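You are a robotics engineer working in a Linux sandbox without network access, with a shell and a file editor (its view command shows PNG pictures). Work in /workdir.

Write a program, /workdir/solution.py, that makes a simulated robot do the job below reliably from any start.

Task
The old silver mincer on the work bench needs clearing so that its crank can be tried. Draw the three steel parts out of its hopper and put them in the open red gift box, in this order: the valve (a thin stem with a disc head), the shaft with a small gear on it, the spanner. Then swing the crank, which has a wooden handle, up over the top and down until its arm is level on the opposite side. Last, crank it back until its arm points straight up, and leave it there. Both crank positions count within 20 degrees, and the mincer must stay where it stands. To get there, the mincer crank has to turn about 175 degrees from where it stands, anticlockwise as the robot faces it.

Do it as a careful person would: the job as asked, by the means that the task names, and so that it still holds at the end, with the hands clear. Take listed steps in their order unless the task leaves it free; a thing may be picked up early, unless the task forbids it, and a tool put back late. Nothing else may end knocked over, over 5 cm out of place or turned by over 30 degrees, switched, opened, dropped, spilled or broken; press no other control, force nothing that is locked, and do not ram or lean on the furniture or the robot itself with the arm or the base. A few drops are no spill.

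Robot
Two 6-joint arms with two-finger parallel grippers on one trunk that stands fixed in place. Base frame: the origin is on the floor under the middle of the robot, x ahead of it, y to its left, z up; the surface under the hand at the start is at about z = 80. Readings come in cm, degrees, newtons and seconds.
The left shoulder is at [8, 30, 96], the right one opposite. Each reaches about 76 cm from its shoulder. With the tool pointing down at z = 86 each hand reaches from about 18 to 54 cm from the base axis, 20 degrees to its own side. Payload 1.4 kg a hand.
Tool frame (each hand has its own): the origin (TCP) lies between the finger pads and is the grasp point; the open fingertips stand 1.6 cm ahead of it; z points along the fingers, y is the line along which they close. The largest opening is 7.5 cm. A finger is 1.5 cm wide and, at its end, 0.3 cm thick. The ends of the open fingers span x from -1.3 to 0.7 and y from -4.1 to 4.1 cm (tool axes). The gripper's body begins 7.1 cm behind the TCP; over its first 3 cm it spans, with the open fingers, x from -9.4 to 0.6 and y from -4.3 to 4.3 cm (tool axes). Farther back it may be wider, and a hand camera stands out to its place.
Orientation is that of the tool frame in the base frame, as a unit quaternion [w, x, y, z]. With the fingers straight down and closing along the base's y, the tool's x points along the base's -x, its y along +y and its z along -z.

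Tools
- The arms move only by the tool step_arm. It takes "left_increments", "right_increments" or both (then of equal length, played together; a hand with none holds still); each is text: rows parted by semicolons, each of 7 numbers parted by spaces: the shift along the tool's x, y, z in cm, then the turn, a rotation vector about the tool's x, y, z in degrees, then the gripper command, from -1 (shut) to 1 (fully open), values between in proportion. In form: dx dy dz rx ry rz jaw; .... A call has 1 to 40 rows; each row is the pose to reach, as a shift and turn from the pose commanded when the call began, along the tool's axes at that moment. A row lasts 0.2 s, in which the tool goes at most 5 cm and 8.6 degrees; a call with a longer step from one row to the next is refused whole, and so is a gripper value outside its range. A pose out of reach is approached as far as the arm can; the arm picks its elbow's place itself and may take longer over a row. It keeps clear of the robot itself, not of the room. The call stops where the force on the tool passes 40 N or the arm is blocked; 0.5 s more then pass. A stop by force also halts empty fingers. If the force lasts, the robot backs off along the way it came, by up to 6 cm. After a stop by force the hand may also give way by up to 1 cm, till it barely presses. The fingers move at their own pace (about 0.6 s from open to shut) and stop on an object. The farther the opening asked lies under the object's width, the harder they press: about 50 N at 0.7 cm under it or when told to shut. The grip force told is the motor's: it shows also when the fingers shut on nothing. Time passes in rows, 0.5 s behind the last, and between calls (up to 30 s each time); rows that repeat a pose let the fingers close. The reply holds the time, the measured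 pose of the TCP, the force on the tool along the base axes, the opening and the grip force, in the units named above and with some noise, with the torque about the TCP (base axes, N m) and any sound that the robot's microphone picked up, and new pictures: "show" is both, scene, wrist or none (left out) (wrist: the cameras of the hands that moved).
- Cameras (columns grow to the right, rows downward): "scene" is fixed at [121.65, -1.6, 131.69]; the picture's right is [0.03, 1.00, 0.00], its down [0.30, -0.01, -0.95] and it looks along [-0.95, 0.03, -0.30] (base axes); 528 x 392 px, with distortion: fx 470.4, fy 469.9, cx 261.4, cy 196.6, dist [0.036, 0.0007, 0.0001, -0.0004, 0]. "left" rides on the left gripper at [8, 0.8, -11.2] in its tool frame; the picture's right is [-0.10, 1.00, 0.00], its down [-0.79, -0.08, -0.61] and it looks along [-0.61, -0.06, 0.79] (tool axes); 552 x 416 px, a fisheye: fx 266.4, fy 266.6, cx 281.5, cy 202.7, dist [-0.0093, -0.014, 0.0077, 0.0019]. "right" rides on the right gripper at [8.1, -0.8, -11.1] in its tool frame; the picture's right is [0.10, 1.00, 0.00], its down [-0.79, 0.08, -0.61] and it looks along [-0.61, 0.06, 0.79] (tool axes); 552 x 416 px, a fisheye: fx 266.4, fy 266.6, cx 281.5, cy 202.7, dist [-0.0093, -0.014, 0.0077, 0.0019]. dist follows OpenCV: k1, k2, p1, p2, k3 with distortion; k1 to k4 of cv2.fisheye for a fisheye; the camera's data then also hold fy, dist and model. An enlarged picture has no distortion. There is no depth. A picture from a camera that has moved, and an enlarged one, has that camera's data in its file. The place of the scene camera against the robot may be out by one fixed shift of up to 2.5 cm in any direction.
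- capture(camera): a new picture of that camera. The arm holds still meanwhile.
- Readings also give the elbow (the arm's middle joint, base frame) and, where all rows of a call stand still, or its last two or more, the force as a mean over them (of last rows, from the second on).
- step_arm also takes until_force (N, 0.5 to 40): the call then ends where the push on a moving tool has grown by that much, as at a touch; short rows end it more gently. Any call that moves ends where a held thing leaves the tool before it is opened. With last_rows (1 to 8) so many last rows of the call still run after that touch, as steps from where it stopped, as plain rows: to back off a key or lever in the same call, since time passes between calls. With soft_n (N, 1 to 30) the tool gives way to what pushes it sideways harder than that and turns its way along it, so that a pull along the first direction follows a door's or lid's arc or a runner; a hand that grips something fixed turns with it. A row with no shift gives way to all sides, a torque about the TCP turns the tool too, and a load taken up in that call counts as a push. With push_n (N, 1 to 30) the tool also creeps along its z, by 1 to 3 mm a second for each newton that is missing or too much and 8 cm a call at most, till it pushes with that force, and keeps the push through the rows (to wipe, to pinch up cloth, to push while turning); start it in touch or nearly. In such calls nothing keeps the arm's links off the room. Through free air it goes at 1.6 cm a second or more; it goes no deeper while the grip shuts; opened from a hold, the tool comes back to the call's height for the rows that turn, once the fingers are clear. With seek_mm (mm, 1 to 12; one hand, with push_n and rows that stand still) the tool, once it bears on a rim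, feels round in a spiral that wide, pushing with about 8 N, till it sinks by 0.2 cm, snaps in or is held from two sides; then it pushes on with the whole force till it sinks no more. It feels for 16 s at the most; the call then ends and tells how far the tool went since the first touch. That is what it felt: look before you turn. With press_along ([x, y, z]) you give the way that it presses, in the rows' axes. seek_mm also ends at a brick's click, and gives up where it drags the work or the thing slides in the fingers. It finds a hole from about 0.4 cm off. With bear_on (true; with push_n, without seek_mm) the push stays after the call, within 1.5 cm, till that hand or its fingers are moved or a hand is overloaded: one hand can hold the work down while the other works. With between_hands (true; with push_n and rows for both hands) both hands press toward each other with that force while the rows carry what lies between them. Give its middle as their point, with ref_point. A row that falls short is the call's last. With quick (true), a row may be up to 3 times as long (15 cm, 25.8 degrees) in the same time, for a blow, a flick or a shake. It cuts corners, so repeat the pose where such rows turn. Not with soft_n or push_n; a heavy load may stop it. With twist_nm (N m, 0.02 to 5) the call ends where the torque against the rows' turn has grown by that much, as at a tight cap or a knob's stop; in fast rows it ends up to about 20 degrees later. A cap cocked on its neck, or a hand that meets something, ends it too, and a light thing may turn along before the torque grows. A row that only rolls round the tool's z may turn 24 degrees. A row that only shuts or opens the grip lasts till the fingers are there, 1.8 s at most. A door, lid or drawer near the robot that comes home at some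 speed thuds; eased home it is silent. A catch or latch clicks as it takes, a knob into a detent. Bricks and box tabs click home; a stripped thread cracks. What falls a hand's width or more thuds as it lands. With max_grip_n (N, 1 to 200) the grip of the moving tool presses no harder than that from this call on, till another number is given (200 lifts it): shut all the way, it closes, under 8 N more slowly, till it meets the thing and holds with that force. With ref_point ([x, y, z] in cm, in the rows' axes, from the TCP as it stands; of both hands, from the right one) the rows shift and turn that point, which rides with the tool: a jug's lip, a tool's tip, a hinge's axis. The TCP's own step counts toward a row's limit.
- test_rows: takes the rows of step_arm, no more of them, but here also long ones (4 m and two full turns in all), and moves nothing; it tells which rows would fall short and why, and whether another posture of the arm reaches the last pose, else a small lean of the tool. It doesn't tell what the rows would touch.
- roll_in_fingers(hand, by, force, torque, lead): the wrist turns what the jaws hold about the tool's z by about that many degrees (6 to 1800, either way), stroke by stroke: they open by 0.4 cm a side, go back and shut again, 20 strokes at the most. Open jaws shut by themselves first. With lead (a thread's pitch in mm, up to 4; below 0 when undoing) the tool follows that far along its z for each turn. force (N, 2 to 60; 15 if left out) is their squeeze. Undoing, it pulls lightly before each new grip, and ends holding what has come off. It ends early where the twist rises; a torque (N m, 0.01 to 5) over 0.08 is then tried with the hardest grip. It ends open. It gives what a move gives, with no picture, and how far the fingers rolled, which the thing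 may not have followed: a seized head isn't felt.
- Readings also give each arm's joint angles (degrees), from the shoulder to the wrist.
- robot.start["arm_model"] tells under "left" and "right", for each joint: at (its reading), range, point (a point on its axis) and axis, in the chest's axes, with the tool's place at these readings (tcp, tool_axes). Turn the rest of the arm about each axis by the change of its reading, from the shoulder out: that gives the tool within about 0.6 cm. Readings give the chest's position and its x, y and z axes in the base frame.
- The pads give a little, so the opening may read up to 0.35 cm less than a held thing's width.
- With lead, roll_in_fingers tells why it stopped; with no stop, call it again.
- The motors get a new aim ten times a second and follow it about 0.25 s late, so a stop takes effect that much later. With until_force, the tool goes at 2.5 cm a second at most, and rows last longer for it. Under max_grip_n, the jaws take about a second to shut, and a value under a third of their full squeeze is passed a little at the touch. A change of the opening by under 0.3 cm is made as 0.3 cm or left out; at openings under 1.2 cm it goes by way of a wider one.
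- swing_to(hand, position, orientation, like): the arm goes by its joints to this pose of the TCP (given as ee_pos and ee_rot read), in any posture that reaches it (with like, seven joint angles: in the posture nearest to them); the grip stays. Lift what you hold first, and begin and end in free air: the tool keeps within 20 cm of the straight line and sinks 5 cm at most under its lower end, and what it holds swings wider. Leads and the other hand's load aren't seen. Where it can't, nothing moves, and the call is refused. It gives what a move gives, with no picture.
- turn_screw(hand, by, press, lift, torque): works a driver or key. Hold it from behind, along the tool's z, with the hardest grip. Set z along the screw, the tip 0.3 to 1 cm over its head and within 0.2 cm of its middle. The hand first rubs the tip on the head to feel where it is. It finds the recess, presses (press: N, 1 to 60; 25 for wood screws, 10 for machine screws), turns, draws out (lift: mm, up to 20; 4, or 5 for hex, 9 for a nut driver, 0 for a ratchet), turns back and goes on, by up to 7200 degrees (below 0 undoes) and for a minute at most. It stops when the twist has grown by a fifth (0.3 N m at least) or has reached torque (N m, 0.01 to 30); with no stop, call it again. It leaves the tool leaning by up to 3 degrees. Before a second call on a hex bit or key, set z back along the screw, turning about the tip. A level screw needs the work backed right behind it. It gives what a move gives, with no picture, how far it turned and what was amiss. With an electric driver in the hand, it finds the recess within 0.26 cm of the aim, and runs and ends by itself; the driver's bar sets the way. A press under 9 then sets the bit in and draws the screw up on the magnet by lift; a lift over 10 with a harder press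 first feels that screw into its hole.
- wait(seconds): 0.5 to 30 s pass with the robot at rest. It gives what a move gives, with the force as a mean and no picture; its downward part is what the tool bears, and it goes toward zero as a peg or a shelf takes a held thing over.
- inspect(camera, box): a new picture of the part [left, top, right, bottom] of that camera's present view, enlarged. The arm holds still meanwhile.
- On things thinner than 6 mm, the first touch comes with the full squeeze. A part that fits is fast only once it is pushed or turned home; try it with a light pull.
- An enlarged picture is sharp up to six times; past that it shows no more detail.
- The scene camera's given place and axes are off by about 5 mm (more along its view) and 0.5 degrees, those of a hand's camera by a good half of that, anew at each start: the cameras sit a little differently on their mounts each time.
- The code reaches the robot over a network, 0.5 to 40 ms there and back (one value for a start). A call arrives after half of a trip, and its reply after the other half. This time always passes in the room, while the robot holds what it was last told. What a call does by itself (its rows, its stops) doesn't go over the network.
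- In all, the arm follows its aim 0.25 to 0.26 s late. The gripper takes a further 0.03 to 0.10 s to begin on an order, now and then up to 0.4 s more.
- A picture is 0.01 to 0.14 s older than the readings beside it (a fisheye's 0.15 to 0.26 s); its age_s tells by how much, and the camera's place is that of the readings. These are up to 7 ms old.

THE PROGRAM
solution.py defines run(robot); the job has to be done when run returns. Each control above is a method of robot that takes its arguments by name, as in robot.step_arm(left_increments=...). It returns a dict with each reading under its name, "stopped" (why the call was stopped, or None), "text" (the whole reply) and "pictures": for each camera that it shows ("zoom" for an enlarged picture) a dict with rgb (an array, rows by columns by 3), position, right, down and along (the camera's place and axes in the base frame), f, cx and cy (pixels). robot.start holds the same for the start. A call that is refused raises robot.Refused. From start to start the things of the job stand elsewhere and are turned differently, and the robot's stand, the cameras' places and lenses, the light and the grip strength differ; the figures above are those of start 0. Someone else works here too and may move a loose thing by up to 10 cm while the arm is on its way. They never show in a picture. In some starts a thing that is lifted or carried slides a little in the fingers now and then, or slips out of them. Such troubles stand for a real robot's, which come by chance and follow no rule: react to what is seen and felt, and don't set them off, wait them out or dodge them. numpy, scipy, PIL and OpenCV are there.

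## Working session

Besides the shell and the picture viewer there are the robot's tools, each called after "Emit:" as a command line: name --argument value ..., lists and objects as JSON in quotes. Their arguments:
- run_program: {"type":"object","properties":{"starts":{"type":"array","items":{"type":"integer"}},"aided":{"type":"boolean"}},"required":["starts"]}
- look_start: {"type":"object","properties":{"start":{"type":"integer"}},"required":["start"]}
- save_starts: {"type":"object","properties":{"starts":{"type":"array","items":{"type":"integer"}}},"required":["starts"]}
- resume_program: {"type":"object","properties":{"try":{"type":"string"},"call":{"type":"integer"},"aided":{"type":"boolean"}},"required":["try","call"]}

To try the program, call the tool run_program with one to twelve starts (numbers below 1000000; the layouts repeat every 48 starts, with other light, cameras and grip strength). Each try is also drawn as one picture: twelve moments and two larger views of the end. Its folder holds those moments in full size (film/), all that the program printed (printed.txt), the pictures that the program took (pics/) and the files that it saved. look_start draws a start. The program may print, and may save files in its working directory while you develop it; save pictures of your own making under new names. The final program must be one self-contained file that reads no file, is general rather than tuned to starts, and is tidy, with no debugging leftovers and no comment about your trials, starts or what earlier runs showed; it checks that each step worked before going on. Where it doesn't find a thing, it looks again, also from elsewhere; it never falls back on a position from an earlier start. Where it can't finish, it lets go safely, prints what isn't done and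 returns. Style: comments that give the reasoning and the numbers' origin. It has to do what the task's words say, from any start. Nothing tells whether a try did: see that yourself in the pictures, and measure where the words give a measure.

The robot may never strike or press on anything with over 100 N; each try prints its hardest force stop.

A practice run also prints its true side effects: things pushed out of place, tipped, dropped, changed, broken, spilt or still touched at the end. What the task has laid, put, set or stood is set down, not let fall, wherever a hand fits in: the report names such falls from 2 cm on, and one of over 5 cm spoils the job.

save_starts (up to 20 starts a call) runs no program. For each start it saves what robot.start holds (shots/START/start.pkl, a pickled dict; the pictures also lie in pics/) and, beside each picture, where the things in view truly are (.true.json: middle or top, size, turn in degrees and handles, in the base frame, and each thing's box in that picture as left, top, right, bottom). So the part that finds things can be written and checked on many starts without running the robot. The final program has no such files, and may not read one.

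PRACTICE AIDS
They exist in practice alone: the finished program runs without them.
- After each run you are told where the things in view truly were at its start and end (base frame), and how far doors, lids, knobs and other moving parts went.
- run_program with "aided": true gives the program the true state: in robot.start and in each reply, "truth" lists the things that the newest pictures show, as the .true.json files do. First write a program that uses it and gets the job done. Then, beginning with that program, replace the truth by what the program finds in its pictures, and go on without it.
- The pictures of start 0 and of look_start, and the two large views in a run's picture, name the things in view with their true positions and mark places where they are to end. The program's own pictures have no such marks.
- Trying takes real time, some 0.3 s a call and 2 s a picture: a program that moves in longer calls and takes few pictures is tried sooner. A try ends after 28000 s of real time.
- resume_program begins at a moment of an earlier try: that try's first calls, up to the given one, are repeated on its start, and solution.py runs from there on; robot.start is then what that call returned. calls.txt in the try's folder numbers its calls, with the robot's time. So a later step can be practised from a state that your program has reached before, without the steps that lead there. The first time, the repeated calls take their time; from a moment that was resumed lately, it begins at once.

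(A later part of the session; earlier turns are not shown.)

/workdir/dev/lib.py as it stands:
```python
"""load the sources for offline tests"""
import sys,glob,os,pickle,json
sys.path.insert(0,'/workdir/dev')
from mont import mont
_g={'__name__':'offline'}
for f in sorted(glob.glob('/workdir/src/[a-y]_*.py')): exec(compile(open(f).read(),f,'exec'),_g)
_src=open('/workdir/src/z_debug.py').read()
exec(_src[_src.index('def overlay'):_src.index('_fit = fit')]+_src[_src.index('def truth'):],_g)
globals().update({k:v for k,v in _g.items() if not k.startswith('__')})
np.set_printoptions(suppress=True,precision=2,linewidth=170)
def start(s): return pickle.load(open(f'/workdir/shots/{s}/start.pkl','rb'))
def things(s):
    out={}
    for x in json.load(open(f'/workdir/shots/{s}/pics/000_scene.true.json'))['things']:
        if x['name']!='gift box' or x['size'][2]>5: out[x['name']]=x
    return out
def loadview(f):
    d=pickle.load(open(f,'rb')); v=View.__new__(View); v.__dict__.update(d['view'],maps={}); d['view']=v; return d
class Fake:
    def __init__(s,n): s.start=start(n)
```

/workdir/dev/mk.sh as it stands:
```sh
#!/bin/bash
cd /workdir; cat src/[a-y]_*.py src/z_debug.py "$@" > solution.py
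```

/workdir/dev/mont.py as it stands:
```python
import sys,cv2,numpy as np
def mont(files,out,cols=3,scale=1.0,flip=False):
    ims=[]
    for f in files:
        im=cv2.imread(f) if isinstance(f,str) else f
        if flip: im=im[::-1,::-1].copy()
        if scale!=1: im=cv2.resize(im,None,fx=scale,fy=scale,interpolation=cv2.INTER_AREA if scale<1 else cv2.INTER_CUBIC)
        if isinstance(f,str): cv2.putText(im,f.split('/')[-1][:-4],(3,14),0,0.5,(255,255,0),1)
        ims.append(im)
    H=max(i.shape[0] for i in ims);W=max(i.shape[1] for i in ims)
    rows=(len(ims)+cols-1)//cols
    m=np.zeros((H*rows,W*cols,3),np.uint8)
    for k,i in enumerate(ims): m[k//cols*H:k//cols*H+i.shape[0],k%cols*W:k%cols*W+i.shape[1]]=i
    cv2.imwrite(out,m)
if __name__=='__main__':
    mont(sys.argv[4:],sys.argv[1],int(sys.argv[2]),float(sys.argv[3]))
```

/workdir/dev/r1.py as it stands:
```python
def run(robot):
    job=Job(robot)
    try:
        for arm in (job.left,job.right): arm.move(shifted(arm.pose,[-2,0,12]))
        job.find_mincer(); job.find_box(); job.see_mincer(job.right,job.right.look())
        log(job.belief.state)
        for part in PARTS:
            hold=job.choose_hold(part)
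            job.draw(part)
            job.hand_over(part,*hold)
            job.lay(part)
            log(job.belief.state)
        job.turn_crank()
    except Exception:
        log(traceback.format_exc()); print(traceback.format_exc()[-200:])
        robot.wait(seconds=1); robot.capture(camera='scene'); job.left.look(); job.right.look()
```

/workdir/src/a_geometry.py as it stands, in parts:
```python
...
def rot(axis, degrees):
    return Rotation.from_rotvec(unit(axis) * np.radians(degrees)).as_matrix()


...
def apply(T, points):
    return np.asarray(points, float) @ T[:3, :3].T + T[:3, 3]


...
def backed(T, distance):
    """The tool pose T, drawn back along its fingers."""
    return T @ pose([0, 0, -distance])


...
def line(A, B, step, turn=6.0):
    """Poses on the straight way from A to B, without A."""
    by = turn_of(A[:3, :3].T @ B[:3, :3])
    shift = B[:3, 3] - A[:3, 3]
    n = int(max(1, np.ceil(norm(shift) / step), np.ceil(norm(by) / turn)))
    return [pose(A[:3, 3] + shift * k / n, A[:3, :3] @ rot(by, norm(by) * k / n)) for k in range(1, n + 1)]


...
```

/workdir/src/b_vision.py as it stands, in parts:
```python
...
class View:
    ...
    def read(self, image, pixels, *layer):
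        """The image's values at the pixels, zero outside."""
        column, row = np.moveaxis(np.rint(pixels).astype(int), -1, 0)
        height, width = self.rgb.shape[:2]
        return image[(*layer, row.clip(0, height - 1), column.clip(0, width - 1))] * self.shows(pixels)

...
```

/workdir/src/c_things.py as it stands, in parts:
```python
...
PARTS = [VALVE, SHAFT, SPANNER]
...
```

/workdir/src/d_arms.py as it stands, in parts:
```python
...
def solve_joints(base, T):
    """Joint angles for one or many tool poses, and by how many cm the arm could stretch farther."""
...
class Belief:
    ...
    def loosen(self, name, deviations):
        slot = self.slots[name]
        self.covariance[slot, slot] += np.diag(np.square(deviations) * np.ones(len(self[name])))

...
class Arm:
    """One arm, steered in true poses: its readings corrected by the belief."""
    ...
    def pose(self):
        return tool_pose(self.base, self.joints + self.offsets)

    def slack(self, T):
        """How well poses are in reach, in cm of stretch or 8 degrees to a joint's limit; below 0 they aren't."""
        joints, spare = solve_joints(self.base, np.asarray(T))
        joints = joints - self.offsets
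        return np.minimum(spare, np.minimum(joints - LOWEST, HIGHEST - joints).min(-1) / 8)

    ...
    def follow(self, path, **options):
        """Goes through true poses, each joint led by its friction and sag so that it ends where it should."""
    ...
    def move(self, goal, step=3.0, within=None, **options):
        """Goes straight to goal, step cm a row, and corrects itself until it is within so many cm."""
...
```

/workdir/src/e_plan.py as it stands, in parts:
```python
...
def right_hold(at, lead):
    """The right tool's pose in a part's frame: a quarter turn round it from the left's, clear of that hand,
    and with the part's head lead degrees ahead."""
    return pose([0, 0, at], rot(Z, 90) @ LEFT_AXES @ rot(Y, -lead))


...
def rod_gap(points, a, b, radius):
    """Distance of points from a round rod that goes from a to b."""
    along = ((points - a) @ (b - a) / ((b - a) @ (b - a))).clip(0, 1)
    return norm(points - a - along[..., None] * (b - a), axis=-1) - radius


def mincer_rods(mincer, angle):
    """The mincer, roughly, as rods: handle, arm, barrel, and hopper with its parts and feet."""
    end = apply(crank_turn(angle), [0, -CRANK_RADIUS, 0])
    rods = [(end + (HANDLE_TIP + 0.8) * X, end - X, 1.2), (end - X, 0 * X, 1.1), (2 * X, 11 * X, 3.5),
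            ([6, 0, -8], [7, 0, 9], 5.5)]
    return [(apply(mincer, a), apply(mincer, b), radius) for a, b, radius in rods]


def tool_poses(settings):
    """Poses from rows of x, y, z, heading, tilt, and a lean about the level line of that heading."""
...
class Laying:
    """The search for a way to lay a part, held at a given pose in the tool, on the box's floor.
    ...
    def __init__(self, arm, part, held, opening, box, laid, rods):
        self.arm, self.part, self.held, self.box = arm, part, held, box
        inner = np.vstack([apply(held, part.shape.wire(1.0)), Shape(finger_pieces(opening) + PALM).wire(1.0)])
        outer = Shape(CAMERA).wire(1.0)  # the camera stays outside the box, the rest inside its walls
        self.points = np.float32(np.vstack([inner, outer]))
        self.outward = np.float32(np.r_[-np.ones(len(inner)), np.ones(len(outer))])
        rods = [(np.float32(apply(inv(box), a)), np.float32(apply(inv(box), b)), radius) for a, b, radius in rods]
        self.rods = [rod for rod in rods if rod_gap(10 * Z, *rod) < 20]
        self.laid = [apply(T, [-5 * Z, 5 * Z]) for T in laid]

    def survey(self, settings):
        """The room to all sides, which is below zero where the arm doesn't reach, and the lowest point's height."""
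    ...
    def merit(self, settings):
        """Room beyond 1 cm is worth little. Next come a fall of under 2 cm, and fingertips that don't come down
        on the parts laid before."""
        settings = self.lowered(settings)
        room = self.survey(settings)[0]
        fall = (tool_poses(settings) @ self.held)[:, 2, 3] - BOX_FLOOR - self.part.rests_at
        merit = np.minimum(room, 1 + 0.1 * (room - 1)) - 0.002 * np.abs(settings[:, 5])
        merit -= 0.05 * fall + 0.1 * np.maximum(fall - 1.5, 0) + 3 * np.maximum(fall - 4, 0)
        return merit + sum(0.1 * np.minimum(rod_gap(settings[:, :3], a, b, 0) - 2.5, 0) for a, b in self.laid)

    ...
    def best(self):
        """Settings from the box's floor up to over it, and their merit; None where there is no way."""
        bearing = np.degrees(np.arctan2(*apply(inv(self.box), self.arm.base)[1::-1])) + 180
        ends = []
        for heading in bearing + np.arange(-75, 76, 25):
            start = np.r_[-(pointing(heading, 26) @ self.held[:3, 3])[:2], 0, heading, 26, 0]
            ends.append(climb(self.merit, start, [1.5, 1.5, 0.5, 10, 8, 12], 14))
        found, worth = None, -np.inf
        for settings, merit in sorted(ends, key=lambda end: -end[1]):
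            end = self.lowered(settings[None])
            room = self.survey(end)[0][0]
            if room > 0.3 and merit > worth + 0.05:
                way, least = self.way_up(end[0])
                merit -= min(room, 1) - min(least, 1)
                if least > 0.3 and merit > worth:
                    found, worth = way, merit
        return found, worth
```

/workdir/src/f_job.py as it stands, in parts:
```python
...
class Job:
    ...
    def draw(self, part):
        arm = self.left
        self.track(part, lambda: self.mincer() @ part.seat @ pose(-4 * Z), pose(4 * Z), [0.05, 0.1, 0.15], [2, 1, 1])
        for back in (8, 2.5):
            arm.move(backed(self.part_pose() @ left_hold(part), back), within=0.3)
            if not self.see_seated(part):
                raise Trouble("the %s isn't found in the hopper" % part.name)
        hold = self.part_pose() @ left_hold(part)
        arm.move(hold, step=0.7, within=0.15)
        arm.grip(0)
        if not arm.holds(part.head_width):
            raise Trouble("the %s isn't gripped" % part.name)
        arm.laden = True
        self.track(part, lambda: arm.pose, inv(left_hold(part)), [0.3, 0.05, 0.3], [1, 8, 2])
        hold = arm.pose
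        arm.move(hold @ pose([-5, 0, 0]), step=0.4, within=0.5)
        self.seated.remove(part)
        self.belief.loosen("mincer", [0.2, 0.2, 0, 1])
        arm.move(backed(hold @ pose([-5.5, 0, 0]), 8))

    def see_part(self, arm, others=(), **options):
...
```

```bash
cd /workdir && python - <<'E'
import re
p='src/f_job.py'; s=open(p).read()
s=s.replace("""        arm.move(hold @ pose([-5, 0, 0]), step=0.4, within=0.5)
        self.seated.remove(part)
        self.belief.loosen("mincer", [0.2, 0.2, 0, 1])
        arm.move(backed(hold @ pose([-5.5, 0, 0]), 8))
""","""        arm.follow(line(hold, hold @ pose([-4.5, 0, 0]), 0.3) + line(hold @ pose([-4.5, 0, 0]), hold @ pose([-11, 0, 0]), 0.7))
        self.seated.remove(part)
        self.belief.loosen("mincer", [0.2, 0.2, 0, 1])
        arm.move(backed(hold @ pose([-11, 0, 0]), 8))
""")
open(p,'w').write(s)
p='src/e_plan.py'; s=open(p).read()
s=s.replace("rod_gap(10 * Z, *rod) < 20]","rod_gap(10 * Z, *rod) < 25]")
s=s.replace("""        self.laid = [apply(T, [-5 * Z, 5 * Z]) for T in laid]
""","""        self.laid = [apply(T, [-5 * Z, 5 * Z]) for T in laid]
        self.bearing = np.degrees(np.arctan2(*apply(inv(box), arm.base)[1::-1])) % 360 - 180
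""")
s=s.replace("""        merit = np.minimum(room, 1 + 0.1 * (room - 1)) - 0.002 * np.abs(settings[:, 5])
""","""        twist = np.abs(settings[:, 3] - self.bearing) + np.abs(settings[:, 5])
        merit = np.minimum(room, 1 + 0.1 * (room - 1)) - 0.002 * twist
""")
s=s.replace("""        bearing = np.degrees(np.arctan2(*apply(inv(self.box), self.arm.base)[1::-1])) + 180
        ends = []
        for heading in bearing + np.arange(-75, 76, 25):""","""        ends = []
        for heading in self.bearing + np.arange(-75, 76, 25):""")
open(p,'w').write(s)
E
cat dev/u2.py; cat dev/u5.py; ls runs | tail -12; cat runs/015*_1*/printed.txt | head
```

```text
from lib import *
import time
class A:
    base=np.array([6,-30,96.]); offsets=np.zeros(6); slack=Arm.slack
def layout(s):
    t=things(s); b=t['gift box']
    return pose([*b['centre'][:2],80],rot(Z,b['yaw'])), pose(t['mincer crank']['pivot'])
if __name__=='__main__':
  for s in map(int,sys.argv[1:]):
    box,minc=layout(s); out='%2d box %s rel %s'%(s,box[:2,3].round(0),(box[:2,3]-minc[:2,3]).round(0))
    t=time.time()
    for part in (VALVE,):
      for at,lead,w in ((part.waist_at,26,part.waist_width),(-3,40,.9),(-4.2,55,.9)):
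        held=inv(right_hold(at,lead)); L=Laying(A(),part,held,w+1,box,[],mincer_rods(minc,5.7))
        path,merit=L.best()
        if path is None: out+=' |      none                    '; continue
        T=path[-1]; fall=(T@held)[2,3]-80.7-part.rests_at
        out+=' | m %5.2f fall %.1f tilt %2.0f sl %.1f'%(merit,fall,np.degrees(np.arccos(-T[2,2])),A().slack(T))
    print(out,'%.1fs'%(time.time()-t),flush=True)
from lib import *
# does the held part's picture change between the own-camera looks of one carry?
for run in sorted(glob.glob('../runs/%s*'%sys.argv[1])):
    out=[]; ref=None
    for f in sorted(glob.glob(run+'/v*.pkl')):
        d=loadview(f); v=d['view']
        if d['side']!='right' or v.fisheye or d['who'] not in('hand_over','lay'): continue
        E=v.edges(0.7).max(0)
        if d['who']=='hand_over': ref=(v,E); out.append('|'); continue
        if ref[0].rgb.shape!=v.rgb.shape: out.append('?'); continue
        A,B=ref[1],E; h,w=A.shape; sl=np.s_[h//5:h-h//12,w//3:w-w//3]
        c=cv2.matchTemplate(np.pad(B,40)[h//5:h-h//12+80,w//3:w-w//3+80],A[sl],cv2.TM_CCOEFF_NORMED)
        out.append('%.2f%s'%(c.max(),'' if np.abs(np.array(np.unravel_index(c.argmax(),c.shape))-40).max()<3 else str(np.array(np.unravel_index(c.argmax(),c.shape))-40)))
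    print(run[8:],' '.join(out))
013_start9
014_start9
015_start1
015_start10
015_start11
015_start3
015_start4
015_start40
015_start5
015_start6
015_start7
015_start8cat: 'runs/015*_1*/printed.txt': No such file or directory
```

```bash
cd /workdir && cat > dev/u2.py <<'E'
from lib import *
import time
class A:
    base=np.array([6,-30,96.]); offsets=np.zeros(6); slack=Arm.slack
def layout(s):
    t=things(s); b=t['gift box']
    return pose([*b['centre'][:2],80],rot(Z,b['yaw'])), pose(t['mincer crank']['pivot'])
if __name__=='__main__':
  for s in map(int,sys.argv[1:]):
    box,minc=layout(s); out='%2d box %s'%(s,box[:2,3].round(0))
    t=time.time()
    for part in PARTS:
      for at,lead,w in ((part.waist_at,26,part.waist_width),(-4.2,55,part.tail_width)):
        held=inv(right_hold(at,lead)); L=Laying(A(),part,held,w+1,box,[],mincer_rods(minc,5.7))
        way,merit=L.best()
        if way is None: out+=' | none'; continue
        T=box@tool_poses(way); fall=(T[0]@held)[2,3]-80.7-part.rests_at
        j=solve_joints(A.base,T[-1])[0]
        out+=' | %s%s m%5.2f f%.1f t%2.0f r%3.0f n%3.0f s%.1f'%(part.name[:2],'W' if at>-3 else 'T',merit,fall,np.degrees(np.arccos(-T[0,2,2])),j[5],j[3],A().slack(T).min())
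        if merit>.6: break
    print(out,'%.0fs'%(time.time()-t),flush=True)
E
cd dev; (OMP_NUM_THREADS=1 python u2.py $(seq 0 23) > /tmp/a.txt &  OMP_NUM_THREADS=1 python u2.py $(seq 24 47) > /tmp/b.txt; wait); cat /tmp/a.txt /tmp/b.txt
```

```text
 0 box [ 54. -16.] | vaW m 0.88 f1.6 t23 r  9 n 65 s2.7 | shW m 0.90 f1.6 t25 r 15 n 74 s1.1 | spW m 0.91 f1.5 t26 r-20 n 59 s3.6 6s
 1 box [ 53. -23.] | vaW m 0.84 f1.8 t26 r-21 n 69 s2.4 | shW m 0.87 f1.6 t24 r-24 n 64 s3.1 | spW m 0.94 f1.5 t26 r  6 n 53 s4.4 4s
 2 box [ 60. -34.] | vaW m 0.89 f1.6 t23 r-10 n 67 s0.6 | shW m 0.88 f1.6 t25 r-15 n 66 s1.0 | spW m 0.92 f1.5 t26 r 13 n 68 s1.0 4s
 3 box [ 54. -19.] | vaW m 0.85 f1.8 t23 r-11 n 72 s2.0 | shW m 0.88 f1.7 t26 r -9 n 62 s3.3 | spW m 0.91 f1.5 t26 r 18 n 62 s3.2 6s
 4 box [ 49. -26.] | vaW m 0.85 f1.6 t24 r 31 n 62 s3.3 | shW m 0.84 f1.7 t25 r 33 n 59 s3.6 | spW m 0.95 f1.5 t26 r  2 n 49 s4.9 4s
 5 box [ 58. -32.] | vaW m 0.85 f1.7 t23 r 21 n 71 s1.0 | shW m 0.86 f1.6 t25 r 24 n 67 s1.4 | spW m 0.93 f1.5 t26 r -4 n 64 s2.0 4s
 6 box [ 58. -25.] | vaW m 0.89 f1.6 t26 r -3 n 62 s2.0 | shW m 0.89 f1.6 t26 r  6 n 65 s1.5 | spW m 0.89 f1.5 t26 r-31 n 71 s1.0 4s
 7 box [ 67. -37.] | vaW m 0.75 f0.8 t31 r  6 n 44 s0.4 | shW m 0.64 f1.5 t37 r  9 n 44 s0.4 | spW m 0.84 f2.0 t31 r  0 n 49 s0.5 4s
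 8 box [ 55. -33.] | vaW m 0.82 f1.6 t24 r 46 n 78 s1.3 | shW m 0.88 f1.5 t25 r-14 n 59 s3.6 | spW m 0.92 f1.5 t26 r 12 n 59 s3.7 4s
 9 box [ 55. -44.] | vaW m 0.84 f0.9 t26 r -4 n 70 s1.6 | shW m 0.85 f1.7 t25 r-33 n 71 s1.7 | spW m 0.95 f1.5 t26 r  0 n 57 s3.8 2s
10 box [ 48. -27.] | vaW m 0.86 f1.7 t25 r 14 n 54 s4.2 | shW m 0.88 f1.6 t26 r 20 n 52 s4.5 | spW m 0.92 f1.5 t25 r-10 n 50 s4.8 4s
11 box [ 60. -36.] | vaW m 0.89 f1.5 t25 r  9 n 64 s1.1 | shW m 0.90 f1.6 t25 r 14 n 63 s1.2 | spW m 0.90 f1.5 t26 r-24 n 65 s1.1 2s
12 box [ 48. -25.] | vaW m 0.88 f1.5 t25 r -4 n 56 s4.0 | shW m 0.88 f1.6 t28 r -9 n 48 s5.0 | spW m 0.90 f1.5 t26 r 23 n 51 s4.6 6s
13 box [ 53. -40.] | vaW m 0.87 f1.8 t24 r  2 n 61 s3.4 | shW m 0.87 f1.8 t29 r -1 n 53 s4.4 | spW m 0.86 f1.5 t26 r-42 n 73 s1.9 2s
14 box [ 58. -31.] | vaW m 0.86 f1.7 t25 r 10 n 67 s1.5 | shW m 0.88 f1.6 t25 r 17 n 65 s1.7 | spW m 0.92 f1.5 t26 r-14 n 65 s1.9 4s
15 box [ 49. -36.] | vaW m 0.85 f1.6 t23 r-24 n 54 s4.3 | shW m 0.87 f1.6 t25 r-29 n 57 s3.9 | spW m 0.94 f1.5 t26 r  1 n 49 s4.9 4s
16 box [ 63. -43.] | vaW m 0.83 f1.6 t26 r 18 n 55 s0.6 | shW m 0.86 f1.5 t25 r 21 n 55 s0.6 | spW m 0.93 f1.5 t26 r-13 n 57 s0.7 4s
17 box [ 54. -34.] | vaW m 0.86 f1.7 t22 r 22 n 72 s2.0 | shW m 0.86 f1.7 t26 r 20 n 58 s3.7 | spW m 0.93 f1.6 t26 r -6 n 58 s3.8 4s
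18 box [ 56. -15.] | vaW m 0.82 f1.6 t23 r 48 n 71 s1.2 | shW m 0.82 f1.6 t26 r 50 n 73 s1.0 | spW m 0.92 f1.5 t26 r 15 n 68 s1.3 6s
19 box [ 60. -26.] | vaW m 0.88 f1.7 t25 r-11 n 66 s1.1 | shW m 0.88 f1.7 t26 r-12 n 66 s1.0 | spW m 0.91 f1.5 t26 r 13 n 67 s1.1 4s
20 box [ 60. -38.] | vaW m 0.86 f1.9 t23 r -6 n 66 s1.1 | shW m 0.86 f1.8 t30 r  0 n 62 s1.0 | spW m 0.87 f1.5 t26 r 38 n 68 s1.0 2s
21 box [ 54. -18.] | vaW m 0.86 f1.6 t25 r 24 n 68 s2.3 | shW m 0.81 f1.8 t29 r 23 n 68 s2.1 | spW m 0.78 f2.3 t28 r 20 n 67 s2.5 6s
22 box [ 69. -25.] | vaW m 0.64 f1.1 t41 r 30 n 36 s0.5 | shW m 0.62 f1.8 t43 r 15 n 36 s0.5 | spW m 0.66 f3.0 t45 r 15 n 38 s0.5 4s
23 box [ 58. -15.] | vaW m-0.05 f4.0 t35 r 16 n 45 s4.3 | vaT m 0.61 f3.6 t22 r -7 n 74 s1.0 | none | shT m 0.75 f2.6 t21 r -6 n 72 s1.1 | spW m-0.11 f3.8 t26 r 15 n 58 s2.2 | spT m 0.64 f3.4 t22 r -3 n 72 s1.0 10s
24 box [ 47. -22.] | vaW m 0.88 f1.6 t25 r 14 n 55 s4.1 | shW m 0.87 f1.7 t24 r 18 n 55 s4.2 | spW m 0.92 f1.5 t26 r-15 n 51 s4.7 4s
25 box [ 56. -37.] | vaW m 0.89 f1.6 t25 r -3 n 71 s1.1 | shW m 0.90 f1.6 t25 r -2 n 52 s4.4 | spW m 0.89 f1.5 t26 r 30 n 67 s2.3 4s
26 box [ 61. -41.] | vaW m 0.84 f1.8 t23 r 25 n 60 s0.7 | shW m 0.87 f1.6 t25 r 25 n 62 s1.0 | spW m 0.94 f1.5 t26 r -6 n 61 s1.1 4s
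27 box [ 57. -36.] | vaW m 0.89 f1.6 t24 r-13 n 70 s1.2 | shW m 0.89 f1.5 t26 r-12 n 71 s1.1 | spW m 0.91 f1.5 t26 r 20 n 60 s3.1 2s
28 box [ 63. -26.] | vaW m 0.88 f1.6 t24 r-12 n 59 s1.0 | shW m 0.90 f1.5 t25 r-14 n 58 s0.9 | spW m 0.91 f1.5 t26 r 17 n 59 s0.9 4s
29 box [ 54. -25.] | vaW m 0.88 f1.7 t23 r 13 n 70 s2.2 | shW m 0.88 f1.5 t26 r 11 n 56 s4.1 | spW m 0.91 f1.5 t26 r-12 n 57 s3.9 4s
30 box [ 55. -19.] | vaW m 0.76 f0.9 t27 r 28 n 69 s2.3 | shW m 0.80 f1.5 t23 r  8 n 67 s2.2 | spW m 0.79 f1.5 t26 r 16 n 76 s1.1 7s
31 box [ 60. -36.] | vaW m 0.90 f1.7 t22 r -4 n 65 s1.0 | shW m 0.90 f1.7 t25 r -5 n 63 s1.0 | spW m 0.90 f1.5 t26 r 23 n 66 s1.1 4s
32 box [ 51. -39.] | vaW m 0.87 f1.5 t26 r -7 n 60 s3.5 | shW m 0.87 f1.7 t25 r -8 n 58 s3.7 | spW m 0.91 f1.5 t26 r 18 n 53 s4.3 2s
33 box [ 51. -22.] | vaW m 0.89 f1.7 t24 r  1 n 60 s3.5 | shW m 0.88 f1.7 t25 r  8 n 53 s4.3 | spW m 0.88 f1.5 t26 r-30 n 57 s3.9 4s
34 box [ 47. -21.] | vaW m 0.86 f1.7 t25 r 20 n 56 s4.0 | shW m 0.87 f1.6 t26 r 23 n 51 s4.7 | spW m 0.93 f1.5 t26 r -4 n 48 s4.9 6s
35 box [ 50. -23.] | vaW m 0.86 f1.7 t26 r-16 n 60 s3.5 | shW m 0.88 f1.6 t25 r-20 n 53 s4.4 | spW m 0.92 f1.5 t26 r 10 n 53 s4.4 4s
36 box [ 56. -22.] | vaW m 0.81 f1.5 t28 r  1 n 58 s3.5 | shW m 0.74 f2.6 t28 r  9 n 63 s2.6 | spW m 0.89 f1.5 t24 r-12 n 62 s3.1 6s
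37 box [ 56. -28.] | vaW m 0.88 f1.6 t25 r  3 n 66 s2.3 | shW m 0.87 f1.7 t24 r  2 n 66 s2.5 | spW m 0.88 f1.5 t26 r 32 n 67 s2.6 4s
38 box [ 54. -41.] | vaW m 0.86 f1.6 t25 r-26 n 72 s2.0 | shW m 0.85 f1.7 t24 r-27 n 70 s2.2 | spW m 0.94 f1.5 t26 r  4 n 54 s4.2 4s
39 box [ 64. -38.] | vaW m 0.81 f1.7 t29 r-22 n 53 s0.7 | shW m 0.86 f1.7 t29 r -3 n 53 s0.7 | spW m 0.87 f1.5 t26 r 24 n 55 s0.6 4s
40 box [ 56. -15.] | none | vaT m 0.61 f3.5 t24 r -4 n 79 s1.1 | none | shT m 0.68 f3.0 t19 r  0 n 76 s1.2 | spW m-0.02 f3.2 t21 r-44 n 67 s1.1 | spT m 0.58 f3.7 t18 r -1 n 78 s1.0 12s
41 box [ 50. -37.] | vaW m 0.88 f1.7 t22 r  2 n 62 s3.2 | shW m 0.89 f1.7 t26 r  3 n 56 s4.0 | spW m 0.89 f1.5 t26 r-30 n 56 s4.0 4s
42 box [ 51. -16.] | vaW m 0.85 f1.7 t25 r-18 n 62 s3.3 | shW m 0.82 f1.6 t27 r 46 n 71 s2.2 | spW m 0.92 f1.5 t26 r 13 n 56 s4.0 6s
43 box [ 56. -43.] | vaW m 0.85 f1.7 t24 r 26 n 73 s1.1 | shW m 0.86 f1.5 t25 r 27 n 71 s1.2 | spW m 0.95 f1.5 t26 r -0 n 63 s2.5 2s
44 box [ 65. -21.] | vaW m 0.77 f0.8 t29 r -4 n 50 s0.4 | shW m 0.68 f1.6 t33 r  9 n 46 s0.4 | spW m 0.92 f1.5 t28 r  4 n 51 s0.6 4s
45 box [ 62. -40.] | vaW m 0.87 f1.7 t25 r -2 n 55 s0.6 | shW m 0.87 f1.7 t26 r -6 n 56 s0.9 | spW m 0.88 f1.5 t26 r-33 n 61 s0.7 4s
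46 box [ 60. -42.] | vaW m 0.89 f1.7 t23 r -8 n 64 s1.0 | shW m 0.89 f1.6 t25 r-10 n 62 s1.1 | spW m 0.90 f1.5 t26 r 21 n 66 s1.0 4s
47 box [ 56. -43.] | vaW m 0.83 f1.6 t23 r 41 n 73 s1.0 | shW m 0.88 f1.6 t25 r-15 n 61 s2.5 | spW m 0.92 f1.5 t26 r 11 n 65 s2.0 2s
```

```bash
cd /workdir && bash dev/mk.sh dev/r1.py && python -c "import ast;ast.parse(open('solution.py').read())"
```

```text
(no output)
```

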